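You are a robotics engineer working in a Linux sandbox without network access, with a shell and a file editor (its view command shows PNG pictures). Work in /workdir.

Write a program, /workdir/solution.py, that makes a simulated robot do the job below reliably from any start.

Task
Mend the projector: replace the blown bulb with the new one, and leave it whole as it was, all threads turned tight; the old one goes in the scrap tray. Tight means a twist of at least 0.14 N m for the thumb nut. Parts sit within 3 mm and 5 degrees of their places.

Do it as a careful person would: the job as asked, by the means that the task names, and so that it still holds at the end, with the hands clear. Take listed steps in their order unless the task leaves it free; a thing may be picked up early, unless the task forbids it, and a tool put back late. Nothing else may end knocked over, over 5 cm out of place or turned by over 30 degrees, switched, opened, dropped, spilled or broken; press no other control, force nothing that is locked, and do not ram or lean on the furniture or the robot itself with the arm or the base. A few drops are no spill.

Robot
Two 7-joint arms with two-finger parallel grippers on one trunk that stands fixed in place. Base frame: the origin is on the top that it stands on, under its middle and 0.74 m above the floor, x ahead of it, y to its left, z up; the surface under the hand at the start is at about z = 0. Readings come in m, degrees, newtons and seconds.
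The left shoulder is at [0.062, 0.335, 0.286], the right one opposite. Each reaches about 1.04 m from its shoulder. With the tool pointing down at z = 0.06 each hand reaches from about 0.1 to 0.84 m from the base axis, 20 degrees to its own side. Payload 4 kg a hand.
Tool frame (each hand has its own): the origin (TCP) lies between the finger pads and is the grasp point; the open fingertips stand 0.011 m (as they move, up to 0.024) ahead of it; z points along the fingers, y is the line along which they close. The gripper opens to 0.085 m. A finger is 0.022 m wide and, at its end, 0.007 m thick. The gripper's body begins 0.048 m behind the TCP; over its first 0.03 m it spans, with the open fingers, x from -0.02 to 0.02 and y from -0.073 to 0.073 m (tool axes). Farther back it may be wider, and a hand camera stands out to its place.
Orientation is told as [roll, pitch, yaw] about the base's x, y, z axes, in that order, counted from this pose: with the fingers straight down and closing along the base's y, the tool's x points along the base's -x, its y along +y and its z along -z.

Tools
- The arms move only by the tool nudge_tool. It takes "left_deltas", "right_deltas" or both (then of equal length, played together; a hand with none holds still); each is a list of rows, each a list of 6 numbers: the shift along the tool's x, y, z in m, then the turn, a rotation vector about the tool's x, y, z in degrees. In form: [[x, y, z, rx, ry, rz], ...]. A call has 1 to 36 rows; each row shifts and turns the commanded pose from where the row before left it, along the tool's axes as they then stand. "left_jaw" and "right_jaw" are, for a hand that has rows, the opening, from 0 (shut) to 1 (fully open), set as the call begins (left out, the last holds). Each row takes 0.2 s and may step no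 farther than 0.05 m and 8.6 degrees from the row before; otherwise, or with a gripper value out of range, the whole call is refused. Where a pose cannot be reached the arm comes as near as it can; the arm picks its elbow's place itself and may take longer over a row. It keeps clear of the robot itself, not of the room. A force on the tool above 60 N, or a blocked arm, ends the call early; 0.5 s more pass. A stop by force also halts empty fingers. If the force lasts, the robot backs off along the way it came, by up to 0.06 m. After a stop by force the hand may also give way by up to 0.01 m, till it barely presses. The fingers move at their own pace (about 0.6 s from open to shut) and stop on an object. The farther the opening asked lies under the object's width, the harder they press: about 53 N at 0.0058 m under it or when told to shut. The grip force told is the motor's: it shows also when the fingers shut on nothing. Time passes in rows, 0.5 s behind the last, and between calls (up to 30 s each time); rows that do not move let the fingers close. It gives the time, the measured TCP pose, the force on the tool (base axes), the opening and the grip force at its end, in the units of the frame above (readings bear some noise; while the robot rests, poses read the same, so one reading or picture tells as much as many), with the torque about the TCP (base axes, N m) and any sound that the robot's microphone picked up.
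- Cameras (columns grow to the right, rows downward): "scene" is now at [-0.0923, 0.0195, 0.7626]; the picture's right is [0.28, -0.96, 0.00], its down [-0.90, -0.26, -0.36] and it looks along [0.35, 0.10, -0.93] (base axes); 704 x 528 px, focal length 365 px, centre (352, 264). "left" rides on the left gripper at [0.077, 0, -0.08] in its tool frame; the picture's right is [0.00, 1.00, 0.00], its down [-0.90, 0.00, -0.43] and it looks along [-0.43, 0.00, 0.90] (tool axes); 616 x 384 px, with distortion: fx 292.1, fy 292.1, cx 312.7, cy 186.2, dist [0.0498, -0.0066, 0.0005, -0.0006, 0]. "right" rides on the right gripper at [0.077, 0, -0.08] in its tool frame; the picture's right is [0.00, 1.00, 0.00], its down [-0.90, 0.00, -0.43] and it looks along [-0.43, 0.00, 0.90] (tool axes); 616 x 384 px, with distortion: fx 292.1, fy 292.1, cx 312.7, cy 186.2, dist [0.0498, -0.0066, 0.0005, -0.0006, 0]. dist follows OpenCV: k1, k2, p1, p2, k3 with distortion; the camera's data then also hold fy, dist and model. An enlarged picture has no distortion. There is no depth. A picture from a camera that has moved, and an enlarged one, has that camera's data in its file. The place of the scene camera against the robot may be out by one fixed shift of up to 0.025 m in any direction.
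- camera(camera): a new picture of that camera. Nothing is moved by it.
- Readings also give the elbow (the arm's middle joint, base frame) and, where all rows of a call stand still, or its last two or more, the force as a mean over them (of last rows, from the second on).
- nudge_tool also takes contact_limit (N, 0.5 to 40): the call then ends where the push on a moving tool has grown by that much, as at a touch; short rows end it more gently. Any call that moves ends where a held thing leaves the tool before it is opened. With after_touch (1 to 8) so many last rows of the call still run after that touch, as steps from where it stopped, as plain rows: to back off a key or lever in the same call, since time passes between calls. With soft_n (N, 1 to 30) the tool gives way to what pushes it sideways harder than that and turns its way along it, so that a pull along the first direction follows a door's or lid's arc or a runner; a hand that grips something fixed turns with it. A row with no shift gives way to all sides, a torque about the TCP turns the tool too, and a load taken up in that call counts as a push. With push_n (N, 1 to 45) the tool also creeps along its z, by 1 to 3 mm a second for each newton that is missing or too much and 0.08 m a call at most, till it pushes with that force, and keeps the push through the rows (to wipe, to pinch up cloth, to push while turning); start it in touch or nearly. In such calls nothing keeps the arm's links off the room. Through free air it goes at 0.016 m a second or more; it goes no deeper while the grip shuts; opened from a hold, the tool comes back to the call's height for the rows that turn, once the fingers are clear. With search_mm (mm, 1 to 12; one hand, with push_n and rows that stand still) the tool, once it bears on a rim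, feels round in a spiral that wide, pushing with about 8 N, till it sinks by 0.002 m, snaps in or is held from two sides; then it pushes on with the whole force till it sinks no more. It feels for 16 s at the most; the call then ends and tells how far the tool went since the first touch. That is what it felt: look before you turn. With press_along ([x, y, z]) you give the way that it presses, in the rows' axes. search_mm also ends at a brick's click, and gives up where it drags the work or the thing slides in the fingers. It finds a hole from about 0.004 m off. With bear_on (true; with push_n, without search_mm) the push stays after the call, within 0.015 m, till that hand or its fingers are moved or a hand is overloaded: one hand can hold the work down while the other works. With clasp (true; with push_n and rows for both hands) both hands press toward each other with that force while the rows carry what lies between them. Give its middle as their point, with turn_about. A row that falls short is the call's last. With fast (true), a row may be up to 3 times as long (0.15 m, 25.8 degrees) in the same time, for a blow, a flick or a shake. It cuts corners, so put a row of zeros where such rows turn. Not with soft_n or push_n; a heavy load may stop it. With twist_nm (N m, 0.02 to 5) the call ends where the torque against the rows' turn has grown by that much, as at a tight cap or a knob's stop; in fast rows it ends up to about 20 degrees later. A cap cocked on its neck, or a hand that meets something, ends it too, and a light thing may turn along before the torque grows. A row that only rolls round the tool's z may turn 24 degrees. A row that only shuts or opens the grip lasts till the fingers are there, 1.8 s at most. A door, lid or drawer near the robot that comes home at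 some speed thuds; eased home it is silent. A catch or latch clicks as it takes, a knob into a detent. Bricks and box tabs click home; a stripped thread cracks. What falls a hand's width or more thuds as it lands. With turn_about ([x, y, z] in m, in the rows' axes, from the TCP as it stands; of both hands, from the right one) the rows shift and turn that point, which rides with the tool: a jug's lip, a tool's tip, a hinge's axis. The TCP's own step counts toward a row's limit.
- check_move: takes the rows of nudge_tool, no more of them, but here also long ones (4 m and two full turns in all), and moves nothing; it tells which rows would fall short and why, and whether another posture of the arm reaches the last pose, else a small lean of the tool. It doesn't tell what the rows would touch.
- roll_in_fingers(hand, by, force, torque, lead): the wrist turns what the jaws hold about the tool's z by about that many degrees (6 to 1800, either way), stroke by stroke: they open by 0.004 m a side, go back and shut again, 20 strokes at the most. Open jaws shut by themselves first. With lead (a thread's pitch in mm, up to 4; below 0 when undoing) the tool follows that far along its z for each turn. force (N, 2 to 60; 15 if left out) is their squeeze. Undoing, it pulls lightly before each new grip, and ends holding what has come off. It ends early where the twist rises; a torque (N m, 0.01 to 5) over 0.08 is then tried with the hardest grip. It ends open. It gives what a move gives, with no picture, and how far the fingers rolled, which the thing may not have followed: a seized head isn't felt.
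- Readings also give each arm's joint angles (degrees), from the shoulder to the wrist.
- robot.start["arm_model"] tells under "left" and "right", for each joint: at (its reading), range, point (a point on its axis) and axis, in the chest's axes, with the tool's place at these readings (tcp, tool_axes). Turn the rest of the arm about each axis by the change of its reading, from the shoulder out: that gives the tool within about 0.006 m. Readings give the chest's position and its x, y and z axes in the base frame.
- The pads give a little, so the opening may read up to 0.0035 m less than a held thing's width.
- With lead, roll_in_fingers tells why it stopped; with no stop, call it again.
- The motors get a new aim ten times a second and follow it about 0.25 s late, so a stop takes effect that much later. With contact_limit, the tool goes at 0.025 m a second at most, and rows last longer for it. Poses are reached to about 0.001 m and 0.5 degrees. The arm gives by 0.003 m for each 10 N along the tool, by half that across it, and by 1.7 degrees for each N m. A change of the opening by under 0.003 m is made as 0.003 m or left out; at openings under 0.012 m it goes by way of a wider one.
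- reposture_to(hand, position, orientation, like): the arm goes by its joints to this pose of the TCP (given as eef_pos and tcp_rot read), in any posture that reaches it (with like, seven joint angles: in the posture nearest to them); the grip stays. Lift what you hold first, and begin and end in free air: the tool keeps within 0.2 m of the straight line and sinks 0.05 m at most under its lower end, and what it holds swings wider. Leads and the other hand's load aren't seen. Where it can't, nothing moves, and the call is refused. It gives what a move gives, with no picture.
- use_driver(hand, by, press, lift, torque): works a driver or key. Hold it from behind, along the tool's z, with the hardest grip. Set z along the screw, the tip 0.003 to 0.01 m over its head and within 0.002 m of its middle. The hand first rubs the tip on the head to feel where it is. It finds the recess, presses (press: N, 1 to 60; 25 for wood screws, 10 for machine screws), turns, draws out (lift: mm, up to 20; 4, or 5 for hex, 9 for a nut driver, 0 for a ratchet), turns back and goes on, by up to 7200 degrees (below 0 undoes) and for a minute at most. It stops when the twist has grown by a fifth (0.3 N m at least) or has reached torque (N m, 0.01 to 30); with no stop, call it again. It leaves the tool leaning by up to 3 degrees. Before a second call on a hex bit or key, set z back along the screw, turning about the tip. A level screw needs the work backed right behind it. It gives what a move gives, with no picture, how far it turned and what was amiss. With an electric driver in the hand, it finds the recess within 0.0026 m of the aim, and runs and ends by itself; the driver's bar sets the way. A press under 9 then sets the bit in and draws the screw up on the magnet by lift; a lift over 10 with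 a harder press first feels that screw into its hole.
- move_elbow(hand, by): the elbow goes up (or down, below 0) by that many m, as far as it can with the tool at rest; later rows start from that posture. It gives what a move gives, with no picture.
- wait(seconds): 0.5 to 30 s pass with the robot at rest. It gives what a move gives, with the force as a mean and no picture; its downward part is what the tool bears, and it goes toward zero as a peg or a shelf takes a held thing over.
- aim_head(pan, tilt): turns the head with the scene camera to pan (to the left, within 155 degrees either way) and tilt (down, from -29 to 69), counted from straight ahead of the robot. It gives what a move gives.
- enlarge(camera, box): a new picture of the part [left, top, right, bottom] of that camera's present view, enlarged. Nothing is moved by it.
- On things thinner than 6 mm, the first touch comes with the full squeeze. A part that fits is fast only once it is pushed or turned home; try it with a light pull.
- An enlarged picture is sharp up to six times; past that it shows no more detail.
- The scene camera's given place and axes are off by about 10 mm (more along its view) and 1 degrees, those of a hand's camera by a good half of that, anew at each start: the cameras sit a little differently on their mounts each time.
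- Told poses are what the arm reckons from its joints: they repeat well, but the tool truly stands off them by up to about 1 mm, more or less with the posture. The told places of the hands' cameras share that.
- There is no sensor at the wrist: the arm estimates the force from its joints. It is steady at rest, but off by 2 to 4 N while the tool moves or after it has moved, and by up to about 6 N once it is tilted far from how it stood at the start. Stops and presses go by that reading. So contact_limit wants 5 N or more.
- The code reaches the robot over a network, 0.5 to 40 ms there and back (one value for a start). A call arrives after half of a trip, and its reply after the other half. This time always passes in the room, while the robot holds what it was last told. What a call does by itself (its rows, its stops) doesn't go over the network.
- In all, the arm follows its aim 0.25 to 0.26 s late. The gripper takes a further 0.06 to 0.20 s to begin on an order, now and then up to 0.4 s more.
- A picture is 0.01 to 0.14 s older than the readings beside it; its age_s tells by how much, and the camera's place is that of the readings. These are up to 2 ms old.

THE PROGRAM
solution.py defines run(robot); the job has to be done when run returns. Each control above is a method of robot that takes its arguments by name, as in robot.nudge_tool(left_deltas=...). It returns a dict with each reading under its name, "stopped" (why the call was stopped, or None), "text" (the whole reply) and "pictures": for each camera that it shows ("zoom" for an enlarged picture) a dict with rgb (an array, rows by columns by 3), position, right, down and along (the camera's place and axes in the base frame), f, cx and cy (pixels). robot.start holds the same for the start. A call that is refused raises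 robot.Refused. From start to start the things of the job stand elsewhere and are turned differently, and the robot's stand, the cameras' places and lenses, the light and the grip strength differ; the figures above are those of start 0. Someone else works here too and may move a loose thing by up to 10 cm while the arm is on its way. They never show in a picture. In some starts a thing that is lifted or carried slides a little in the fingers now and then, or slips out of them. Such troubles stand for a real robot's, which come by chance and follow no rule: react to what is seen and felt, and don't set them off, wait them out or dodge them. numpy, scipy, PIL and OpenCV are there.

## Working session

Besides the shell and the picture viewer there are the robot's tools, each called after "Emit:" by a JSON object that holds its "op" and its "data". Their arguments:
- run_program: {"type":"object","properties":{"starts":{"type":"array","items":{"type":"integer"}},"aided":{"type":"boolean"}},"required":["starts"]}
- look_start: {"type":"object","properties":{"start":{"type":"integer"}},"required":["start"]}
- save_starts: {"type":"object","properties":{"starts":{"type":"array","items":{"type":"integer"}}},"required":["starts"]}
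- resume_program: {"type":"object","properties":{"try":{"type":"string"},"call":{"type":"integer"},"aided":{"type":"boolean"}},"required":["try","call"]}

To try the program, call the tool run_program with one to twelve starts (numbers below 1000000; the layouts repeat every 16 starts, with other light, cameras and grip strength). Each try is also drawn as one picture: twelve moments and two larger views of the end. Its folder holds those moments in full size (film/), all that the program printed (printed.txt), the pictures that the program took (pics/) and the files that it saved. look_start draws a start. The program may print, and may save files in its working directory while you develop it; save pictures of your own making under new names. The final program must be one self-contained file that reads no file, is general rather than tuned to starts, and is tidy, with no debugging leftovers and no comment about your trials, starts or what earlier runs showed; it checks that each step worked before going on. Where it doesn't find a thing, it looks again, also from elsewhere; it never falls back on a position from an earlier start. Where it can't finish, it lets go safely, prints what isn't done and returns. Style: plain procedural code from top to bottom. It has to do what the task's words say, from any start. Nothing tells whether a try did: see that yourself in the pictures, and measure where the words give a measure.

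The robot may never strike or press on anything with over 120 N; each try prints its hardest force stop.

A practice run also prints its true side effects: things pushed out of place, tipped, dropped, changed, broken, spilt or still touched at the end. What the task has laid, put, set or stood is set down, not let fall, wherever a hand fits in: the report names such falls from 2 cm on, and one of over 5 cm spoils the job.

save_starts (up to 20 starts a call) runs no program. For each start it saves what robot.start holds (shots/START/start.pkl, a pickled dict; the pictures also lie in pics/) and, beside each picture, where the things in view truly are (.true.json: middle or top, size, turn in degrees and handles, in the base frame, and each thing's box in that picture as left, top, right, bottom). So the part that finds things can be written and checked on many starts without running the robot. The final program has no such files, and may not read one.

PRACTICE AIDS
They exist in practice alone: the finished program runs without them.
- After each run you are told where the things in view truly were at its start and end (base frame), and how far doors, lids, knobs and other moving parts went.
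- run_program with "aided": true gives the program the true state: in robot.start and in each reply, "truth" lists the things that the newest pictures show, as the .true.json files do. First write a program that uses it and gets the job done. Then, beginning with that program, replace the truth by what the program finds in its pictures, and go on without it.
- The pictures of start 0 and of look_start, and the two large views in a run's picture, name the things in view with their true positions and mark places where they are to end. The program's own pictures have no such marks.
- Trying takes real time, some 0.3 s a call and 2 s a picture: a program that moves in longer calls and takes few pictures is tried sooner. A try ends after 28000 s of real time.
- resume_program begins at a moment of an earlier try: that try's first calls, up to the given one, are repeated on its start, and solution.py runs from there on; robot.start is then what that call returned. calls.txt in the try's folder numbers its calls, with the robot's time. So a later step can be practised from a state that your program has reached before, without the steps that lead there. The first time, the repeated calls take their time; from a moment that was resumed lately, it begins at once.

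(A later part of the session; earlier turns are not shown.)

```bash
cd /workdir && cat dev/c_sight.py
```

```text
# ----------------------------------------------------------------------------- pictures

CONTRAST = {"teal": 0.2, "slot": 0.12, "red": 0.25, "brass": 0.2, "blue": 0.15, "grey": 0.12, "dark": 0.2,
            "light": 0.15}
WOOD = (0.195, 0.465)
SURE = 0.48


def colour_cast(red, yellow, light):
    """How far the commonest warm colour in a wide picture is from that of the wooden table."""
    warm = (light > 3.8) & (light < 5.2)
    counts, reds, yellows = np.histogram2d(red[warm], yellow[warm], (40, 45), ((0, 0.4), (0.28, 0.73)))
    i, j = np.unravel_index(cv2.GaussianBlur(counts, (0, 0), 1.5).argmax(), counts.shape)
    return np.float32(reds[i] - WOOD[0]), np.float32(yellows[j] - WOOD[1])


def make_view(camera, picture):
    """A picture as maps of how much each pixel has of each colour, and which pixels count as that colour."""
    mount = shift(*picture["position"])
    mount[:3, :3] = np.array([picture["right"], picture["down"], picture["along"]]).T
    r, g, b = cv2.split(np.log(cv2.GaussianBlur(picture["rgb"].astype(np.float32), (0, 0), 0.8) + 10))
    red, yellow, light = r - g, (r + g) / 2 - b, (r + g + b) / 3
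    if camera not in rig["cast"]:
        rig["cast"][camera] = colour_cast(red, yellow, light)
    red, yellow = red - rig["cast"][camera][0], yellow - rig["cast"][camera][1]
    teal, brass = -0.75 * red - 0.5 * yellow, np.maximum(yellow, 12 * (r - np.log(238)))
    masks = {"teal": (red < -0.13) & (yellow < 0.03) & (red < 1.25 * yellow),
             "blue": (yellow < -0.12) & (red < -0.07) & (red >= 1.25 * yellow),
             "brass": (brass > 0.78) & (red < 0.5), "red": (red > 0.5) & (yellow < red + 0.1),
             "grey": (np.abs(red) < 0.14) & (np.abs(yellow - 0.05) < 0.25),
             "dark": (light < 4.5) & (np.abs(red - 0.1) < 0.3) & (np.abs(yellow) < 0.3),
             "wood": (np.abs(red - WOOD[0]) < 0.11) & (np.abs(yellow - WOOD[1] - 0.03) < 0.2)}
    view = {"camera": camera, "mount": mount, "size": np.array(r.shape[::-1]), "focal": picture["f"],
            "centre": np.array([picture["cx"], picture["cy"]]),
            "dist": np.array(picture.get("dist", np.zeros(5)), float), "masks": masks,
            "teal": teal, "slot": -teal, "red": red, "brass": brass, "blue": -yellow,
            "grey": -np.abs(yellow), "dark": -light, "light": light}
    view["fingers"] = own_fingers(view)
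    masks["dark"][view["fingers"]] = masks["grey"][view["fingers"]] = False
    return view


def own_fingers(view):
    """The pixels that may show the robot's fingers, which are dark and grey too."""
    canvas, eye = np.zeros(view["size"][::-1], np.uint8), camera_pose(view)
    for hand in SIDE:
        for ball in placed(measured(hand), finger_balls(reading(hand, "gripper_width"))):
            depth = (ball[:3] - eye[:3, 3]) @ eye[:3, 2]
            if depth > 1.5 * ball[3]:
                middle = project(view, ball[:3])[0].astype(int).tolist()
                cv2.circle(canvas, middle, int(ball[3] * view["focal"] / depth), 1, -1)
    return canvas > 0


def look(camera):
    return make_view(camera, command("camera", camera=camera)["pictures"][camera])


def look_closer(view, point, times):
    """An enlarged picture about a point, from the camera of a view that has just been taken."""
    half = view["size"] / times / 2
    middle = np.clip(project(view, point)[0], half, view["size"] - half)
    edges = np.r_[middle - half, middle + half].round().astype(int).tolist()
    return make_view(view["camera"], command("enlarge", camera=view["camera"], box=edges)["pictures"]["zoom"])


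def camera_pose(view):
    return view["mount"] @ step(rig["camera error"][view["camera"]])


def project(view, points):
    """The pixels of points; those behind the camera land far outside the picture."""
    pose = camera_pose(view)
    local = (np.atleast_2d(points) - pose[:3, 3]) @ pose[:3, :3]
    x, y = np.clip(local[:, :2] / np.maximum(local[:, 2:], 1e-3), -2.5, 2.5).T
    k1, k2, p1, p2, k3 = view["dist"]
    r2 = x * x + y * y
    gain = 1 + r2 * (k1 + r2 * (k2 + r2 * k3))
    bent = np.c_[x * gain + 2 * p1 * x * y + p2 * (r2 + 2 * x * x),
                 y * gain + 2 * p2 * x * y + p1 * (r2 + 2 * y * y)]
    return bent * view["focal"] + view["centre"]


def point_seen(view, pixel, height):
    """The point at a given height that shows at a pixel, or None."""
    flat = ((np.asarray(pixel) - view["centre"]) / view["focal"]).reshape(1, 1, 2)
    pose = camera_pose(view)
    ray = pose[:3, :3] @ np.r_[cv2.undistortPoints(flat, np.eye(3), view["dist"]).ravel(), 1]
    if ray[2] > -0.15 or pose[2, 3] < height + 0.02:
        return None
    return pose[:3, 3] + ray * (height - pose[2, 3]) / ray[2]


def sample(image, pixels):
    grid = np.asarray(pixels, np.float32)
    return cv2.remap(image, grid[..., 0], grid[..., 1], cv2.INTER_LINEAR, borderMode=cv2.BORDER_REPLICATE)


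def inside(view, pixels):
    return ((pixels > 2) & (pixels < view["size"] - 3)).all(axis=-1)


def paint(canvas, pixels, value):
    hull = cv2.convexHull(np.round(pixels * 8).astype(np.int32))
    cv2.fillConvexPoly(canvas, hull, int(value), cv2.LINE_8, 3)


# ----------------------------------------------------------------------------- fitting shapes to edges


def outline(view, points):
    """Points along the outline of a convex part in a picture, with their outward directions there."""
    pixels = project(view, points)
    hull = cv2.convexHull(pixels.astype(np.float32), returnPoints=False).ravel()
    sides = pixels[np.roll(hull, -1)] - pixels[hull]
    lengths = np.linalg.norm(sides, axis=1) + 1e-9
    ends = np.cumsum(lengths)
    count = int(np.clip(ends[-1] / 3, 12, 120))
    along = (np.arange(count) + 0.5) * ends[-1] / count
    side = np.searchsorted(ends, along)
    share = ((ends[side] - along) / lengths[side])[:, None]
    spots = points[hull[side]] * share + points[np.roll(hull, -1)[side]] * (1 - share)
    return spots, sides[side][:, ::-1] * [1, -1] / lengths[side, None]


def find_edges(view, name, pose, reach):
    """Seek the edges of a thing across its outlines, as far as reach.

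    Each row holds a point of the thing, the direction across the outline there, and how far
    along that direction the edge lies in the picture."""
    parts, eye = pieces(name, "outlines"), (np.linalg.inv(pose) @ camera_pose(view))[:3, 3]
    if reach < 0.0035:
        parts += [detail for detail in pieces(name, "details") if eye[2] / detail[0][0, 2] > 1.3]
    found = []
    for points, colour in parts:
        spots, normals = outline(view, apply(pose, points))
        pixels = project(view, spots)
        depth = np.linalg.norm(camera_pose(view)[:3, 3] - spots.mean(axis=0))
        span = float(np.clip(reach * view["focal"] / depth, 2.5, 40))
        offsets = np.arange(-np.ceil(span) - 1.5, np.ceil(span) + 2, 0.5)
        profiles = sample(view[colour], pixels[:, None] + offsets[:, None] * normals[:, None])
        drop, offsets = (profiles[:, :-6] - profiles[:, 6:]) / CONTRAST[colour], offsets[3:-3]
        peaks = (drop[:, 1:-1] >= drop[:, :-2]) & (drop[:, 1:-1] > drop[:, 2:]) & (drop[:, 1:-1] > 1)
        merit = (1 + 0.2 * drop) * (1 - 0.4 * (offsets / np.ceil(span)) ** 2)
        best = np.argmax(merit[:, 1:-1] * peaks, axis=1) + 1
        before, top, after = (drop[np.arange(len(best)), best + k] for k in (-1, 0, 1))
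        at = offsets[best] + 0.25 * (after - before) / np.maximum(2 * top - before - after, 1e-6)
        rows = np.c_[apply(np.linalg.inv(pose), spots), normals, (pixels * normals).sum(axis=1) + at]
        found.append(rows[peaks.any(axis=1) & inside(view, pixels)])
    return np.concatenate(found)


def misses(view, edges, pose, reach):
    """How far the outlines lie from the edges found, with wild ones weighed down."""
    if not len(edges):
        return np.zeros(0)
    off = (project(view, apply(pose, edges[:, :3])) * edges[:, 3:5]).sum(axis=1) - edges[:, 5]
    return np.sign(off) * np.sqrt(np.log1p((off / max(0.5, 300 * reach)) ** 2))


def settle(views, name, changed, count, reaches):
    """Seek the amounts, none far from zero, for which the pose changed(amounts) lies best on the edges."""

    def all_misses(amounts, edges, reach):
        pose = changed(amounts)
        return np.concatenate([misses(view, found, pose, reach) for view, found in zip(views, edges)] + [amounts])

    amounts = np.zeros(count)
    for reach in reaches:
        edges = [find_edges(view, name, changed(amounts), reach) for view in views]
        amounts = least_squares(all_misses, amounts, args=(edges, reach), xtol=1e-4, ftol=1e-5).x
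    return changed(amounts)


def fit(views, name, pose, frame, spread, reaches=(0.008, 0.005, 0.003, 0.0015)):
    """Move a thing onto its edges in some pictures. Spread tells how far it may be off along and
    about each axis of the frame; where that is zero, it stays."""
    free = np.flatnonzero(spread)
    local = np.linalg.inv(frame) @ pose

    def changed(amounts):
        row = np.zeros(6)
        row[free] = amounts * np.array(spread)[free]
        return frame @ step(row) @ local

    return settle(views, name, changed, len(free), reaches)


def fit_projector(views, pose, camera_too):
    """Find where the projector stands, and if asked how the camera sits on its mount, from several pictures."""
    camera = views[0]["camera"]
    known = rig["camera error"][camera]
    spread = np.r_[camera_too * np.array([0.006, 0.006, 0.006, 0.6, 0.6, 0.6]), 0.05, 0.05, 20]

    def changed(amounts):
        values = amounts * spread
        rig["camera error"][camera] = known + values[:6]
        return pose @ shift(*values[6:8]) @ turn("z", values[8])

    return settle(views, "projector", changed, 9, (0.018, 0.012, 0.006, 0.003, 0.0015, 0.001)[0 if camera_too else 2:])


def fit_resting(views, name, pose):
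    turns = 0 if SHAPES[name]["round"] and abs(pose[2, 2]) > 0.8 else 10
    return fit(views, name, pose, shift(*pose[:3, 3]), (0.01, 0.01, 0, 0, 0, turns))


# ----------------------------------------------------------------------------- finding things


def likeness(view, name, pose, lead=0.15):
    """How well the colours in a picture match a thing at this pose, from 0 to 1.
    Its first colour counts for a share of at least lead, however little of it would show."""
    parts = [(apply(pose, points), colour) for points, colour in pieces(name, "parts")]
    colours, eye = list(dict.fromkeys(colour for _, colour in parts)), camera_pose(view)[:3, 3]
    parts.sort(key=lambda part: -np.linalg.norm(part[0].mean(axis=0) - eye))
    pixels = [project(view, points) for points, _ in parts]
    low, high = np.concatenate(pixels).min(axis=0), np.concatenate(pixels).max(axis=0)
    margin = 2 + min(0.3 * (high - low).min(), 20)
    low = np.clip(low - margin, 0, view["size"]).astype(int)
    high = np.clip(high + margin, 0, view["size"]).astype(int)
    if (high - low).min() < 4:
        return 0.0
    window = np.s_[low[1]:high[1], low[0]:high[0]]
    labels = np.zeros((high - low)[::-1], np.uint8)
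    for corners, (_, colour) in zip(pixels, parts):
        paint(labels, corners - low, colours.index(colour) + 1)
    if not SHAPES[name]["round"]:
        labels[view["fingers"][window]] = len(colours) + 1
    areas, fits = [], []
    for label, colour in enumerate(colours, 1):
        drawn, seen = labels == label, view["masks"][colour][window] & (labels <= len(colours))
        either = drawn if colour == "grey" else drawn | seen
        areas.append(drawn.sum() + 1e-6)
        fits.append(np.sqrt((drawn & seen).sum() / max(either.sum(), 1)))
    shown = inside(view, np.concatenate(pixels)).mean()
    if name == "projector":
        return np.average(fits, weights=np.minimum(areas, 0.03 * sum(areas))) ** 2 * min(1, 0.3 + 1.4 * shown)
    around = view["masks"]["wood"][window][labels == 0]
    setting = min(1, 0.4 + 2 * around.mean()) if ground(name, pose[:3, 3]) == 0 and len(around) else 1
    whole = shown ** 2 if SHAPES[name]["round"] else min(1, 0.3 + 1.4 * shown)
    fits = np.maximum(fits, [0.5 if colour == "grey" else 0.02 for colour in colours])
    areas[0] = max(areas[0], lead * sum(areas))
    return np.exp(2 * np.average(np.log(fits), weights=areas)) * whole * setting


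def spine(name, pose):
    return apply(pose, [(0, 0, z * SHAPES[name]["half"][2]) for z in (-0.7, 0, 0.7)])


def taken(name, pose):
    """Whether a pose is out of the robot's reach, or another thing is known to be there."""
    if min(np.linalg.norm(pose[:2, 3] - shoulder(hand)[:2]) for hand in SIDE) > 0.7:
        return True
    for neighbour, at in where.items():
        if neighbour not in (name, "projector", "tray", "hood") and SHAPES[name]["round"]:
            if cdist(spine(neighbour, at), spine(name, pose)).min() < SHAPES[neighbour]["half"][0] + 0.004:
                return True
    return sum(distance(pose, wrong) < 0.025 for wrong in rig["false leads"].get(name, [])) > 1


def patches(view, colour):
    """The largest patches of a colour, as their areas and middles."""
    _, _, stats, middles = cv2.connectedComponentsWithStats(view["masks"][colour].astype(np.uint8))
    return sorted(zip(stats[1:, cv2.CC_STAT_AREA], middles[1:].tolist()), reverse=True)[:25]


def guesses(view, name, rests):
    """Poses in which a thing would explain one of the patches of its leading colours."""
    levels = (0.0, TRAY_FLOOR, DECK, HOOD_TOP, 2 * HOOD["half"][2])
    for points, colour in pieces(name, "parts")[:2 if "bulb" in name else 1]:
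        for (area, pixel), level in itertools.product(patches(view, colour), levels):
            for rest in rests:
                lead = apply(rest, points.mean(axis=0))
                point = point_seen(view, pixel, level + lead[2])
                if point is None:
                    break
                pose = shift(*(point - lead)) @ rest
                if abs(ground(name, pose[:3, 3]) - level) > 0.002:
                    continue
                drawn = cv2.convexHull(project(view, apply(pose, points)).astype(np.float32))
                if not 0.08 * cv2.contourArea(drawn) < area < 2.5 * cv2.contourArea(drawn) + 10:
                    break
                if not taken(name, pose):
                    yield pose


def matches(view, name, like=None):
    """The best matches for a thing in a picture, as likeness and pose, two at most from one place.
    Given a pose, only those count that have the same side up."""
    rests = [rest for rest in resting_poses(name)
             if like is None or np.allclose(rest[2, 1:3], like[2, 1:3], atol=0.25)]
    leads = []
    for pose in sorted(guesses(view, name, rests), key=lambda pose: -likeness(view, name, pose)):
        if len(leads) < 6 and sum(distance(pose, lead) < 0.04 for lead in leads) < 2:
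            leads.append(pose)
    fitted = [fit_resting([view], name, pose) for pose in leads]
    return sorted(((likeness(view, name, pose), pose) for pose in fitted), key=lambda match: -match[0])


def seek(view, name):
    """The pose of a thing in a picture just taken, or None. What looks small is checked enlarged."""
    checked = []
    for score, pose in matches(view, name):
        times = min(5, distance(camera_pose(view), pose) / np.ptp(hull_points(name), axis=0).max() / 4)
        if times > 1.5 and score > 0.15 and all(distance(pose, seen) > 0.04 for seen in checked):
            checked.append(pose)
            score, pose = (matches(look_closer(view, pose[:3, 3], times), name) + [(0, None)])[0]
        elif times > 1.5:
            continue
        if score > SURE:
            return pose
    return None


def attitude_seen(views, name, point):
    """The pose that best explains pictures from several sides of a nut or the hood near a point."""

    def mean_likeness(pose):
        return np.mean([likeness(view, name, pose) for view in views])

    def merit(pose):
        return mean_likeness(pose) * sum(len(find_edges(view, name, pose, 0.0007)) for view in views)

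    poses = [shift(*point[:2], ground(name, point)) @ rest for rest in resting_poses(name)]
    if name == "hood":
        poses = [fit(views, name, pose, shift(*pose[:3, 3]), (0.01, 0.01, 0.005, 4, 4, 10), (0.015, 0.008, 0.004))
                 for pose in sorted(poses, key=mean_likeness)[-12:]]
        best = max(poses, key=mean_likeness)
        poses = [fit(views, name, pose, pose, (0.003, 0.003, 0.003, 2, 2, 2), (0.003, 0.0015))
                 for pose in (best @ turn("x", x) @ turn("z", z) for x in (0, 180) for z in (0, 180))]
    else:
        poses = [fit_resting(views, name, pose) for pose in poses + [raised(home(nut), THREAD) for nut in NUTS]]
    return max(poses, key=merit)
```

```bash
cd /workdir && cat dev/d_plan.py
```

```text
# ----------------------------------------------------------------------------- the room
# Whatever is neither bare wood nor a known thing counts as an obstacle: a wall if it is very wide,
# otherwise something as tall as a stand-up leaflet.

CELL, MAP_CORNER, MAP_SIZE = 0.01, np.array([-0.9, -1.1]), (200, 220)
CELLS = np.dstack([np.indices(MAP_SIZE).transpose(1, 2, 0) * CELL + MAP_CORNER, np.zeros(MAP_SIZE)])
FLOOR, WALL_HEIGHT, CLUTTER_HEIGHT = -0.74, 2.0, 0.28

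room = {"obstacles": []}


def cover(blocks, pitch):
    """Balls that cover some blocks."""
    points = np.concatenate([box(*[np.linspace(low, high, int(np.ceil((high - low) / pitch)) + 1)
                                   for low, high in block]) for block in blocks])
    return np.c_[points, np.full(len(points), 0.6 * pitch)]


def footprints(names):
    return np.concatenate([placed(where[name], cover(SHAPES[name]["blocks"], 0.025))[:, :2] for name in names])


def in_sight(view, grid):
    """Which points of a grid a picture shows, with neither the robot nor a known thing in front."""
    balls = np.concatenate([MAST_BALLS, cover(MAST_BLOCKS, 0.03), robot_balls("left"), robot_balls("right")]
                           + [placed(pose, cover(SHAPES[name]["blocks"], 0.025)) for name, pose in where.items()])
    eye, points = camera_pose(view)[:3, 3], grid.reshape(-1, 3)
    rays = (points - eye) / np.linalg.norm(points - eye, axis=1, keepdims=True)
    shown = inside(view, project(view, points))
    for ball in balls:
        beyond = ((ball[:3] - eye) ** 2).sum() - ball[3] ** 2
        if beyond > 0:
            shown &= rays @ (ball[:3] - eye) < np.sqrt(beyond)
    return shown.reshape(grid.shape[:2])


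def on_grid(view, image, grid):
    return sample(image.astype(np.float32), project(view, grid.reshape(-1, 3)).reshape(*grid.shape[:2], 2))


def wooden(view, grid):
    return on_grid(view, view["masks"]["wood"], grid) > 0.5


def grain_mismatch(view, earlier, height):
    """How ill the grain in two pictures of one camera agrees, if all that they show is at this height."""
    eye = camera_pose(view)[:3, 3]
    grid = eye + (cv2.resize(CELLS, None, fx=3, fy=3) - eye) * (1 - height / eye[2])
    first, second = (on_grid(one, one["light"] - cv2.GaussianBlur(one["light"], (0, 0), 4), grid)
                     for one in (view, earlier))
    mismatch = np.minimum(np.abs(first - second), 0.05)
    return cv2.blur(cv2.resize(mismatch, MAP_SIZE[::-1], interpolation=cv2.INTER_AREA), (7, 3)) + 1e-6


def distance_map(cells):
    return cv2.distanceTransform((~cells).astype(np.uint8), cv2.DIST_L2, 5) * CELL


def wide_parts(cells, radius):
    return distance_map(distance_map(~cells) > radius) <= radius


def map_room(views, earlier):
    """Map the room from a picture of each camera. Earlier pictures of the hands' cameras, from a
    little way off, tell the table from the floor, which is wooden too."""
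    seen = {camera: in_sight(view, CELLS) for camera, view in views.items()}
    wood = {camera: seen[camera] & wooden(view, CELLS) for camera, view in views.items()}
    bare = np.any(list(wood.values()), axis=0)
    clutter = np.where(seen["scene"], ~wood["scene"], (seen["left"] | seen["right"]) & ~bare)
    room["obstacles"] = [(WALL_HEIGHT, distance_map(wide_parts(~bare, 0.3))),
                         (CLUTTER_HEIGHT, distance_map(wide_parts(clutter, 0.035)))]
    table, floor = np.zeros(MAP_SIZE, bool), np.zeros(MAP_SIZE, bool)
    for hand in SIDE:
        ratio = grain_mismatch(views[hand], earlier[hand], 0) / grain_mismatch(views[hand], earlier[hand], FLOOR)
        table |= wide_parts(wood[hand] & (ratio < 0.9), 0.02)
        floor |= wide_parts(wood[hand] & (ratio > 1), 0.03)
    under = cdist(CELLS.reshape(-1, 3)[:, :2], footprints(where)).min(axis=1).reshape(MAP_SIZE) < 0.045
    room["free"] = np.minimum(distance_map(wide_parts(~(table | under), 0.02)), distance_map(floor) - 0.035)


def on_map(layer, points):
    i, j = np.clip(((points[:, :2] - MAP_CORNER) / CELL).round(), 0, np.array(MAP_SIZE) - 1).astype(int).T
    return layer[i, j]


# ----------------------------------------------------------------------------- keeping clear

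HOVER, SLACK = 0.06, 0.013


class NoWay(RuntimeError):
    pass


def rest_pose(hand):
    """High up and out of the other arm's way, with the camera looking down on the table."""
    return tool_pose([0.42, 0.33 * SIDE[hand], 0.6], 0, -20)


def gripper_balls(width):
    return np.r_[HAND_BALLS + [0, 0, 0, 0.002], finger_balls(width)]


def surroundings(hand, without=None):
    """The boxes and balls that a hand has to keep clear of while the other one is at rest."""
    frames, halves = [], []
    standing = [(pose, SHAPES[name]["blocks"]) for name, pose in where.items() if name != without]
    for pose, blocks in standing + [(np.eye(4), MAST_BLOCKS)]:
        frames += [np.linalg.inv(pose @ shift(*block.mean(axis=1)))[:3] for block in blocks]
        halves += [np.ptp(block, axis=1) / 2 for block in blocks]
    idle = other(hand)
    balls = np.r_[MAST_BALLS, column_balls(idle), arm_balls(idle, posture(idle, rest_pose(idle))),
                  placed(rest_pose(idle), gripper_balls(FULL_OPENING))]
    return {"hand": hand, "frames": np.concatenate(frames), "halves": np.concatenate(halves),
            "balls": balls, "column": column_balls(hand)}


def gaps(around, joints, gear):
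    """The room left about each ball of an arm and of the gear that rides with its tool."""
    hand = around["hand"]
    tool, arm = placed(links(hand, joints)[2], gear), arm_balls(hand, joints)
    balls = np.r_[tool, arm[2:]]
    middles = balls[:, :3]
    local = middles @ around["frames"][:, :3].T + around["frames"][:, 3]
    beyond = np.maximum(np.abs(local) - around["halves"], 0).reshape(len(balls), -1, 3)
    left = [middles[:, 2], np.sqrt((beyond ** 2).sum(axis=2).min(axis=1)),
            (cdist(middles, around["balls"][:, :3]) - around["balls"][:, 3]).min(axis=1)]
    left += [np.hypot(on_map(layer, middles), np.maximum(middles[:, 2] - height, 0))
             for height, layer in room["obstacles"]]
    own = np.r_[around["column"], arm[:6]]
    to_itself = (cdist(tool[:, :3], own[:, :3]) - own[:, 3]).min(axis=1)
    left.append(np.r_[to_itself, np.ones(len(arm) - 2)])
    return np.min(left, axis=0) - balls[:, 3]


def effort(around, pose, gear, lift=HOVER, start=None):
    """How cramped it is to come straight down to a pose, and how far from a posture; infinite if it can't be done."""
    hand, total, before = around["hand"], 0.0, None
    for height in (0, lift / 2, lift):
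        joints = posture(hand, raised(pose, height), np.zeros(7) if before is None else before)
        if joints is None or (before is not None and np.abs(joints - before).max() > 30):
            return np.inf
        left = gaps(around, joints, gear)
        if left.min() < 0:
            return np.inf
        total += 0.03 * np.exp(-left / 0.012).sum() + np.exp((np.abs(joints) - JOINT_LIMITS) / 8).sum() / 3
        total += 0.3 * np.exp(-left[:len(HAND_BALLS)] / 0.008).sum()
        total += 0.15 * (joints[4] / 90) ** 4 + np.exp((30 - joints[3]) / 12) / 3
        total += 2 * sum(np.abs(joints - failed).max() < 10 for failed in rig["failed postures"][hand])
        before = joints
    return total if start is None else total + strides(start, joints) / 40


def waypoints(around, ends, gear):
    """Postures that a way may pass through: the one at rest, some above its ends, and some that
    lead from its ends to ever more room."""
    hand, dice = around["hand"], np.random.default_rng(0)

    def room_at(joints):
        usable = (np.abs(joints) < JOINT_LIMITS).all() and joints[3] > 20 and joints[1] > -15
        return gaps(around, joints, gear).min() if usable else -1.0

    postures = [posture(hand, rest_pose(hand))]
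    for end, far in (ends, ends[::-1]):
        postures += [posture(hand, raised(links(hand, end)[2], height), end) for height in (0.04, 0.1, 0.2)]
        for joints in (end, end):
            for size in (0.5, 0.5, 1, 1, 1, 1.5, 2):
                joints = max(joints + size * dice.normal(size=(16, 7)) * [4, 4, 0, 5, 8, 8, 12], key=room_at)
                postures += [joints, np.r_[joints[:4], far[4:]], np.r_[far[0], joints[1:]]]
    return [joints for joints in postures if joints is not None and room_at(joints) > 0]


def strides(first, second):
    return np.abs((second - first) / [2, 2, 2, 2, 4, 4, 8]).max()


def crowding(around, first, second, gear, least):
    """How near to things the arm passes between two postures; infinite if nearer than least.
    To carry a load high up or past the table's edge counts too."""
    total = 0.0
    for joints in np.linspace(second, first, int(strides(first, second)) + 1, endpoint=False):
        left = gaps(around, joints, gear).min()
        if left < least:
            return np.inf
        total += 40 * np.exp(-left / 0.01)
        if rig["load"]:
            point = links(around["hand"], joints)[2][None, :3, 3]
            total += 15 * max(point[0, 2] - 0.12, 0) + 4 * (on_map(room["free"], point)[0] < 0.02)
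    return total


def route(hand, goal, gear):
    """A short way with room to spare to a pose, as the postures to pass through."""
    around, now, end = surroundings(hand), reading(hand, "joint angles"), posture(hand, goal)
    if end is None:
        raise RuntimeError("the %s hand can't reach its goal" % hand)
    least = min(0.004, gaps(around, now, gear).min(), gaps(around, end, gear).min()) - 0.002
    stops = [now, end] + waypoints(around, (now, end), gear)
    queue, reached = [(0.0, 0.0, True, [0])], set()
    while queue:
        estimate, cost, checked, way = heapq.heappop(queue)
        last = way[-1]
        if last in reached:
            continue
        if not checked:
            extra = crowding(around, stops[way[-2]], stops[last], gear, least)
            if extra < np.inf:
                heapq.heappush(queue, (estimate + extra, cost + extra, True, way))
        elif last == 1:
            return [stops[index] for index in way]
        else:
            reached.add(last)
            for index, joints in enumerate(stops):
                so_far = cost + 8 + strides(stops[last], joints)
                heapq.heappush(queue, (so_far + 1.5 * strides(joints, end) + 8 * (index != 1), so_far, False,
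                                       way + [index]))
    raise NoWay("the %s hand has no clear way to its goal" % hand)


# ----------------------------------------------------------------------------- grips and places

LEANS = range(-60, 61, 15)


def facing(pose, tool):
    """The pose of a round thing, turned about its own axis so that its y lies along the tool's."""
    return pose @ turn("z", bearing((np.linalg.inv(pose) @ tool)[:3, 1]) - 90)


def top_grip(name, pose, heading, lean=0.0):
    """The tool's pose for taking an upright thing from above."""
    shape = SHAPES[name]
    return tool_pose(apply(pose, [0, 0, shape["pinch"]]), heading, lean) @ shift(z=0.012 - fingertip(shape["width"]))


def hood_grips(pose):
    """The ways to take the hood, however it rests, across its width or its height."""
    for axis, way, lean in itertools.product((1, 2), (1, -1), LEANS):
        across, width = way * pose[:3, axis], 2 * HOOD["half"][axis]
        if abs(across[2]) < 0.5:
            tool = (shift(*pose[:3, 3]) @ turn("z", bearing(across) - 90) @ turn("x", np.degrees(np.arcsin(across[2])))
                    @ turn("y", lean) @ FINGERS_DOWN)
            nearest = apply(np.linalg.inv(tool) @ pose, hull_points("hood"))[:, 2].min()
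            yield abs(lean) / 30 + axis - 1, width, tool @ shift(z=nearest + 0.034 - fingertip(width))


def low_grips(name, pose, turns, leans, rolls=(0,), slides=(0,)):
    """Ways to take a round thing with the fingertips close over what it rests on.
    Turns count from a grip across its axis; slides move the fingers sideways off its middle."""
    shape, level = SHAPES[name], apply(pose, hull_points(name))[:, 2].min()
    half, steepness = shape["half"][2], abs(pose[2, 2])
    for turned_by, lean, roll, slide in itertools.product(turns, leans, rolls, slides):
        way = np.cos(np.radians(turned_by))
        endways = abs(way) < 0.3 and steepness < 0.5
        width, along = 2 * half if endways else shape["width"], 0
        if not endways and steepness < 0.8:
            along = max(shape["waist"] - 0.011 * way * np.sin(np.radians(lean)), 0.0115 - half)
        tool = (shift(*apply(pose, [0, 0, along])) @ turn("z", bearing(pose[:3, 2]) + turned_by) @ shift(slide)
                @ turn("x", roll) @ turn("y", lean) @ FINGERS_DOWN)
        corner = 0.011 * abs(tool[2, 0]) + ((width + SLACK) / 2 + 0.007) * abs(tool[2, 1])
        past = min((tool[2, 3] - level - 0.003 - corner) / -tool[2, 2], 0.012)
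        askew = 4 * abs(np.sin(np.radians(2 * turned_by))) * (steepness < 0.8)
        if past > -0.0005:
            yield (abs(lean) / 100 + abs(roll) / 10 + abs(slide) / 0.007 + 1.5 * endways + askew, width,
                   tool @ shift(z=past - fingertip(width)))


def grips(name, pose):
    """The sure ways to take a thing, each as a cost, the width between the fingers and the tool's pose."""
    shape = SHAPES[name]
    if name == "hood":
        yield from hood_grips(pose)
    elif upright(pose):
        for heading, lean in itertools.product(range(0, 360, 15), (0,) if shape is NUT else (0, 15, -15, 30, -30)):
            yield abs(lean) / 30, shape["width"], top_grip(name, pose, heading, lean)
    elif pose[2, 2] < -0.8:
        yield from low_grips(name, pose, range(0, 360, 15), (15, 25))
    else:
        yield from low_grips(name, pose, (0, 180), LEANS, (0, 10, -10))
        if pose[2, 2] < 0.5:
            yield from low_grips(name, pose, (90, 270), range(-40, 41, 5))


def corner_grips(name, pose):
    """Less sure ways, to get a round thing out from beside something else."""
    if SHAPES[name]["round"]:
        slides, rolls = (0, 0.007, -0.007), (0, 10, -10, 20, -20)
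        yield from low_grips(name, pose, range(0, 360, 90), LEANS, rolls, slides)
        if name in NUTS or upright(pose):
            yield from low_grips(name, pose, range(0, 360, 15), LEANS, slides=slides)
        else:
            yield from low_grips(name, pose, (0, 180), LEANS, rolls, (0.016, -0.016))


def hold_in(tool, name, width):
    """A thing's pose in the frame of the tool that takes it."""
    round_grip = SHAPES[name]["round"] and width == SHAPES[name]["width"]
    return np.linalg.inv(tool) @ (facing(where[name], tool) if round_grip else where[name])


def lift_for(name):
    return 0.105 if name == "hood" else HOVER


def load_balls(name, hold):
    return placed(hold, cover(SHAPES[name]["blocks"], 0.025))


def detour(around, ends, gear):
    """A cost for how high a load has to go to pass straight from one tool pose to another."""
    for level in (0.1, 0.2, 0.28):
        if level > max(end[2, 3] for end in ends):
            first, second = (posture(around["hand"], raised(end, level - end[2, 3])) for end in ends)
            if first is not None and second is not None and all(
                    gaps(around, joints, gear).min() > 0
                    for joints in np.linspace(first, second, int(strides(first, second) / 2) + 2)):
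                return 4 * (level - 0.1)
    return 3.5


def best_goal(around, name, width, hold, start, goals, bound=np.inf):
    """The cheapest of the goals (cost, pose of the thing) for a thing held in this way, from a tool pose."""
    gear, to_tool, best = gripper_balls(width + SLACK), np.linalg.inv(hold), (bound, None)
    loaded, joints = np.r_[gear, load_balls(name, hold)], posture(around["hand"], start)
    for cost, goal in goals:
        if cost >= best[0]:
            break
        tool = goal @ to_tool
        cost += effort(around, tool, gear, lift_for(name), joints) if tool[2, 2] < -0.2 else np.inf
        if cost < best[0]:
            best = min(best, (cost + detour(around, (start, tool), loaded), goal), key=lambda option: option[0])
    return best


def roomy_grips(around, name, ways):
    """Of some grips, the cheapest one for each hand and hold that has room, cheapest first."""
    options = {}
    for hand, (cost, width, tool) in itertools.product(around, ways):
        cost += effort(around[hand], tool, gripper_balls(width + SLACK), lift_for(name))
        cost += 0.2 * (hand != rig["hand"])
        kind = (hand, *hold_in(tool, name, width).round(3).ravel())
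        if cost < options.get(kind, (np.inf,))[0]:
            options[kind] = (cost, hand, width, tool)
    return sorted(options.values(), key=lambda option: option[0])


def plan(name, destination):
    """The hand, width and tool pose with which a thing is best taken to one of the goals at a destination."""
    around, goals = {hand: surroundings(hand, name) for hand in SIDE}, destination(name)
    for ways in (grips,) if destination is to_projector else (grips, corner_grips):
        bound, best = np.inf, None
        for cost, hand, width, tool in roomy_grips(around, name, ways(name, where[name]))[:60]:
            rest, goal = best_goal(around[hand], name, width, hold_in(tool, name, width), tool, goals, bound - cost)
            if goal is not None:
                bound, best = cost + rest, (hand, width, tool)
        if best:
            return best
    raise NoWay("no hand has room to move the " + name)


def laid_on(name, spots, attitude):
    """Goals for a thing, tipped in this way and turned every way, on spots (cost, x, y, height)."""
    poses = [turn("z", yaw) @ grounded(name, attitude) for yaw in range(0, 360, 20)]
    return [(cost, shift(x, y, level) @ pose) for pose in poses for cost, x, y, level in spots]


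def table_spots(name):
    """Spots with room for a thing; those in front, near the projector and far from all else cost least."""
    radius = np.linalg.norm(SHAPES[name]["half"][:2] if name == "hood" else SHAPES[name]["half"])
    points = CELLS[::3, ::3][room["free"][::3, ::3] > radius]
    apart = cdist(points[:, :2], np.vstack([footprints(set(where) - mounted - {name})] + rig["bad spots"]))
    apart = apart.min(axis=1) - radius
    costs = (3 * np.exp(-apart / 0.03) + 1.5 * np.exp((radius - on_map(room["free"], points)) / 0.02)
             + 2.5 * np.linalg.norm(points[:, :2] - where["projector"][:2, 3], axis=1)
             + 8 * np.maximum(0.1 - points[:, 0], 0))
    return sorted((cost, *point) for cost, point in zip(costs[apart > 0.015], points[apart > 0.015]))[:150]


def serving_hands(name):
    """The hands that reach a part's place on the projector."""
    place = home(name)
    return [hand for hand in SIDE if posture(hand, top_grip(name, place, outward(hand, place[:3, 3]))) is not None]


def easiest(around, point, gear):
    """The effort and the tool pose of the easiest way to a point with the fingers straight down."""
    poses = [tool_pose(point, heading) for heading in range(0, 360, 45)]
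    return min(((effort(around, pose, gear), pose) for pose in poses), key=lambda option: option[0])


def to_table(name):
    """Goals from which a part can be taken to the projector: upright, or lying where it can be stood up."""
    shape, spots, usable = SHAPES[name], table_spots(name), []
    around, gear = {hand: surroundings(hand, name) for hand in SIDE}, gripper_balls(shape["width"] + SLACK)
    above = {hand: easiest(around[hand], np.r_[home(name)[:2, 3], 0.19], gear)[1] for hand in serving_hands(name)}
    for cost, x, y, level in spots:
        grip, again = top_grip(name, shift(x, y, shape["half"][2]), 0), [np.inf]
        for hand in above:
            cramped, tool = easiest(around[hand], grip[:3, 3], gear)
            if cramped < np.inf:
                again.append(cramped / 2 + detour(around[hand], (tool, above[hand]), gear))
        if min(again) < np.inf:
            usable.append((cost + min(again), x, y, level))
    goals = laid_on(name, usable, np.eye(4))
    for tilt in (90, -90, -105) if shape is NUT else (90, -90):
        for cost, lying in laid_on(name, spots[::4], turn("y", tilt)):
            leaning = [tool_pose(lying[:3, 3] + [0, 0, 0.015], bearing(lying[:3, 2]) + back, lean)
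                       for back, lean in ((0, 30), (180, -45))]
            again = min(effort(around[hand], tool, gear) for hand in SIDE for tool in leaning)
            if again < np.inf:
                goals.append((abs(tilt) / 15 + cost + again, lying))
    if shape is NUT or shape is HOOD:
        goals += laid_on(name, [(20 + cost, *spot) for cost, *spot in usable[::4]],
                         turn("y", 180) if shape is NUT else turn("x", 90))
    return sorted(goals, key=lambda goal: goal[0])


def to_tray(name):
    """Goals in the middle of the tray, the flattest first."""
    return [goal for cost, tilt in ((0, 90), (0.2, 75), (0.5, 60), (1.2, 45), (8, 0)) for side in (1, -1)
            for goal in laid_on(name, [(cost, *where["tray"][:2, 3], TRAY_FLOOR)], turn("y", side * tilt))]


def to_projector(name):
    return [(0, home(name) @ turn("z", yaw)) for yaw in range(0, 360, 15 if SHAPES[name]["round"] else 360)]
```

```bash
cd /workdir && sed -n 1,345p dev/e_job.py
```

```text
# ----------------------------------------------------------------------------- going places


def travel(hand, pose, width=None):
    """Take a hand, with what it holds, through free air to a pose; the other one goes to rest first.
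    If the jaws are to be set to a width, they travel at the narrower of the two openings."""
    if rig["hand"] != hand:
        retire()
        rig["hand"] = hand
        set_projector(rig["projector by"].get(hand, where["projector"]))
    if width and width < reading(hand, "gripper_width") - 0.002:
        set_jaws(hand, width)
    gear, load = gripper_balls(float(reading(hand, "gripper_width"))), rig["load"]
    if load:
        gear = np.r_[gear, load_balls(load["name"], load["hold"])]
    try:
        stops = route(hand, pose, gear)
        for first, second in zip(stops, stops[1:]):
            for joints in np.linspace(first, second, int(np.abs(second - first).sum() / 150) + 2)[1:]:
                reposture(hand, links(hand, joints)[2], joints)
    except (NoWay, rig["robot"].Refused):
        rig["failed postures"][hand].append(posture(hand, pose))
        raise
    if width:
        set_jaws(hand, width)


def retire():
    if rig["hand"]:
        travel(rig["hand"], rest_pose(rig["hand"]))
        rig["hand"] = None


def true_up(hand, pose):
    """A short move to a pose; a hand that is not where it was sent reckons it from where it is."""
    if distance(measured(hand), aim(hand)) > 0.0012:
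        rig["aim"][hand] = measured(hand)
    if np.abs(row_between(aim(hand), pose) / [0.0002, 0.0002, 0.0002, 0.2, 0.2, 0.2]).max() > 1:
        move(hand, pose)


def feel_down(hand, height, force, stride):
    """Go straight down to a height. Returns how far above it a touch stopped the hand, or None."""
    goal = raised(aim(hand), height - aim(hand)[2, 3])
    if not move(hand, goal, stride=stride, contact_limit=force):
        return None
    return aim(hand)[2, 3] - height


def heard(sound):
    return sound in rig["now"]["text"]


# ----------------------------------------------------------------------------- looking about


def set_projector(pose):
    where["projector"] = pose
    where.update({name: home(name) for name in mounted})


def survey():
    """Find the things and map the room from the poses of rest."""
    retire()
    earlier = {}
    for hand in SIDE:
        behind = shift(-0.05) @ rest_pose(hand)
        reposture(hand, behind, posture(hand, behind))
        earlier[hand] = look(hand)
        move(hand, rest_pose(hand))
    command("aim_head", pan=0, tilt=69)
    views = {camera: look(camera) for camera in ("left", "right", "scene")}
    where.clear()
    for name in ("projector", "tray", "holder", "new bulb"):
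        found = [(view, seek(view, name)) for view in views.values()]
        found = [(likeness(view, name, pose) - (view["camera"] == "scene"), pose)
                 for view, pose in found if pose is not None]
        if found:
            where[name] = max(found, key=lambda match: match[0])[1]
        elif name == "projector":
            raise RuntimeError("the projector isn't in sight")
    set_projector(where["projector"])
    seen = seek(views["scene"], "projector")
    if seen is not None:
        rig["camera error"]["scene"][:3] += (where["projector"] - seen)[:3, 3] @ views["scene"]["mount"][:3, :3]
    map_room(views, earlier)


def circle_projector(hand):
    """Pictures of the projector from all round."""
    around, gear, views = surroundings(hand), gripper_balls(FULL_OPENING), []
    for swing, along, height in ((120, 1, 0.235), (40, -1, 0.3), (-40, 1, 0.3), (-120, -1, 0.235)):
        point = apply(where["projector"], [0.045 * along, 0, height])
        poses = [tool_pose(point, outward(hand, point) + swing + more) for more in (0, 25, -25)]
        pose = min(poses, key=lambda pose: effort(around, pose, gear))
        if effort(around, pose, gear) < np.inf:
            travel(hand, pose, FULL_OPENING)
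            views.append(look(hand))
    if not views:
        raise RuntimeError("the %s hand has no room above the projector" % hand)
    return views


def calibrate(hand):
    """Learn how a hand's camera sits on its mount, and where that hand finds the projector."""
    views = circle_projector(hand)
    found = [matches(view, "projector") for view in views]
    found = [best[0][1] for best in found if best and best[0][0] > SURE]
    if len(found) < 3:
        raise RuntimeError("the %s hand has too few views of the projector" % hand)
    middle = np.median([row_between(found[0], pose) for pose in found], axis=0)
    rig["projector by"][hand] = fit_projector(views, found[0] @ step(middle), camera_too=True)
    set_projector(rig["projector by"][hand])


def move_projector(pose):
    change = pose @ np.linalg.inv(where["projector"])
    rig["projector by"] = {hand: change @ seen for hand, seen in rig["projector by"].items()}
    set_projector(pose)


def sight_projector(view):
    """Follow the projector if a picture shows that it has been moved."""
    before = where["projector"]
    pose = fit([view], "projector", before, before, (0.005, 0.005, 0, 0, 0, 2))
    if likeness(view, "projector", pose) < SURE / 2:
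        pose = seek(view, "projector")
    if pose is None:
        pose = seek(look("scene"), "projector")
    if pose is not None and np.abs(row_between(before, pose) / [0.002, 0.002, 1, 1, 1, 2]).max() > 1:
        move_projector(pose)


def measure_projector():
    """Take the projector's place afresh and closely, as pulling and pressing may have shifted it."""
    views = circle_projector(rig["hand"] or serving_hands("hood")[0])
    sight_projector(views[-1])
    move_projector(fit_projector(views, where["projector"], camera_too=False))


def look_down_on(spot):
    """A picture from straight above a spot, or None if no hand has room there."""
    point, around = np.r_[spot[:2], 0.25], {hand: surroundings(hand) for hand in SIDE}
    cost, hand, heading = min(
        (effort(around[hand], tool_pose(point, heading), gripper_balls(FULL_OPENING), 0) + (hand != rig["hand"]),
         hand, heading) for hand in SIDE for heading in range(0, 360, 30))
    if cost > 6:
        return None
    travel(hand, tool_pose(point, heading), FULL_OPENING)
    return look(hand)


def viewpoints(near):
    """Fresh pictures from ever more places, beginning near a point."""
    if rig["hand"]:
        yield look(rig["hand"])
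    yield look_down_on(near)
    yield look("scene")
    yield look(other(rig["hand"] or "left"))
    spots = CELLS[5::20, 10::20][room["free"][5::20, 10::20] > 0]
    yield from map(look_down_on, sorted(spots, key=lambda spot: np.linalg.norm(spot[:2] - near[:2])))
    retire()
    for pan in (60, 130, -130, -60, 0):
        command("aim_head", pan=pan, tilt=69)
        yield look("scene")


def examine(name):
    """Look at a nut or the hood slantwise from several sides, to learn which way up it is."""
    point, size = where[name][:3, 3], np.linalg.norm(SHAPES[name]["half"])
    gear, height, tours = gripper_balls(FULL_OPENING), 0.11 + size, {}
    for hand in SIDE:
        around, tours[hand] = surroundings(hand), []
        for side in outward(hand, point) + np.array([-135, -45, 45, 135]):
            poses = [tool_pose(point, side + more) @ shift(back, 0, -up) for more in (0, 25, -25)
                     for back, up in ((0.8 * height - 0.01, height), (0.4 * height, height + 0.06))]
            costs = [effort(around, pose, gear, 0) + index % 2 for index, pose in enumerate(poses)]
            if min(costs) < 6:
                tours[hand].append(poses[np.argmin(costs)])
    hand, views = max(SIDE, key=lambda hand: len(tours[hand]) + 0.5 * (hand == rig["hand"])), []
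    for pose in tours[hand]:
        travel(hand, pose, FULL_OPENING)
        views.append(look_closer(look(hand), point, min(5, 0.12 / size)))
    if views:
        where[name] = attitude_seen(views, name, point)
        if max(likeness(view, name, where[name]) for view in views) < SURE:
            doubt(name)
            raise RuntimeError("what looked like the %s is something else" % name)


def find(name):
    """Search for a thing whose place isn't known."""
    if name in where:
        return
    for view in filter(None, viewpoints(rig["last seen"].get(name, where["projector"])[:3, 3])):
        pose = seek(view, name)
        if pose is not None:
            where[name] = pose
            if name == "hood" or name in NUTS:
                examine(name)
            return
    rig["false leads"].pop(name, None)
    raise RuntimeError("the %s can't be found" % name)


def lose(name):
    mounted.discard(name)
    if name in where:
        rig["last seen"][name] = where.pop(name)


def doubt(name):
    """Give up a thing's place; a place that has been given up twice is ruled out."""
    rig["false leads"].setdefault(name, []).append(where[name])
    lose(name)


def sight(view, name):
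    """Take a thing's place afresh from a near picture. Returns how it has moved."""
    before = where[name]
    if name in mounted:
        sight_projector(view)
        if SHAPES[name] is NUT and likeness(view, name, raised(home(name), rig["rise"][name])) < SURE / 3:
            lose(name)
            raise RuntimeError("the %s isn't on its post" % name)
        return where[name] @ np.linalg.inv(before)
    pose = fit_resting([view], name, before)
    expected = likeness(view, name, pose, lead=0) + (0.15 if distance(pose, before) < 0.006 else 0.05)
    score, pose = max([(expected, pose)] + matches(view, name, like=before), key=lambda match: match[0])
    if score < SURE:
        doubt(name)
        raise RuntimeError("the %s isn't where it was" % name)
    if not SHAPES[name]["round"] and pose[:3, 0] @ before[:3, 0] < 0:
        pose = pose @ HALF_TURN
    elif SHAPES[name]["round"] and abs(pose[2, 2]) > 0.8:
        pose = shift(*(pose - before)[:3, 3]) @ before
    where[name] = pose
    return pose @ np.linalg.inv(before)


def review(view):
    """Refine the places of the tray and the holder, where a picture shows them from near."""
    for name in {"tray", "holder"} & set(where):
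        if distance(camera_pose(view), where[name]) < 0.35:
            pose = fit_resting([view], name, where[name])
            if likeness(view, name, pose) > SURE:
                where[name] = pose


# ----------------------------------------------------------------------------- taking and setting down

SQUEEZE = 0.006


def reach(name, choose):
    """Bring the open fingers round a thing, in the way (hand, width, tool pose) that choose gives."""
    for _ in range(5):
        find(name)
        try:
            hand, width, tool = choose()
        except NoWay:
            if name not in mounted:
                doubt(name)
            raise
        travel(hand, raised(tool, HOVER), width + SLACK)
        view = look(hand)
        goal = sight(view, name) @ tool
        review(view)
        if (distance(goal, tool) < 0.015 and np.linalg.norm(row_between(goal, tool)[3:]) < 10
                and effort(surroundings(hand, name), goal, gripper_balls(width + SLACK)) < np.inf):
            break
    else:
        raise RuntimeError("the %s doesn't stay in its place" % name)
    true_up(hand, raised(goal, HOVER))
    short = feel_down(hand, goal[2, 3], 10, 0.01)
    if short is not None and short > 0.003:
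        raise RuntimeError("the fingers met something %.0f mm above the %s" % (1000 * short, name))
    true_up(hand, goal)
    return hand, width


def grasp(hand, name, width, squeeze=SQUEEZE):
    opening = set_jaws(hand, width - squeeze)
    if not -0.0045 < opening - width < 0.003:
        raise RuntimeError("the fingers closed to %.1f mm on the %s" % (1000 * opening, name))


def lift(hand, name, width):
    """Take up what the fingers grip; from here on it is the hand's load."""
    start, pose, was_mounted = aim(hand), where[name], name in mounted
    rig["load"] = {"name": name, "hand": hand, "width": width, "hold": hold_in(measured(hand), name, width)}
    lose(name)
    if move(hand, raised(start, lift_for(name)), stride=0.005, contact_limit=15):
        move(hand, start, stride=0.005, contact_limit=15)
        let_go(pose)
        if was_mounted:
            mounted.add(name)
        raise RuntimeError("the %s sticks" % name)
    watch_load()


def watch_load():
    """Check that the load is still there; of the hood, see how far it has slid down in the fingers."""
    load = rig["load"]
    name, hand = load["name"], load["hand"]
    if reading(hand, "gripper_width") < load["width"] - 0.0045:
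        raise RuntimeError("the %s has slipped out" % name)
    if name == "hood":
        view, tool = look(hand), measured(hand)
        slid = [raised(tool @ load["hold"], -slide) for slide in np.arange(0, 0.034, 0.002)]
        pose = max(slid, key=lambda pose: likeness(view, name, pose))
        load["hold"] = np.linalg.inv(tool) @ fit([view], name, pose, pose, (0.003, 0.001, 0.006, 0.5, 3, 0.5))


def pick_up(name, destination):
    hand, width = reach(name, lambda: plan(name, destination))
    grasp(hand, name, width)
    lift(hand, name, width)


def bring(destination):
    """Carry the load to above the best of the goals at a destination, and return that goal."""
    load = rig["load"]
    name, hand = load["name"], load["hand"]
    start = raised(aim(hand), -lift_for(name))
    _, goal = best_goal(surroundings(hand, name), name, load["width"], load["hold"], start, destination(name))
    if goal is None:
        raise RuntimeError("there is no room to put the %s down" % name)
    travel(hand, raised(goal @ np.linalg.inv(load["hold"]), lift_for(name)))
    return goal


def lower(goal):
    """Lower the load to its goal till it touches. Returns how far above the goal it came to rest."""
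    watch_load()
    load = rig["load"]
    hand, tool = load["hand"], goal @ np.linalg.inv(load["hold"])
    for height, force, stride in ((0.015, 8, 0.005), (-0.008, 6, 0.002)):
        above = aim(hand)[2, 3] - tool[2, 3]
        if above > height:
            true_up(hand, raised(tool, above))
            if feel_down(hand, tool[2, 3] + height, force, stride) is not None:
                break
```

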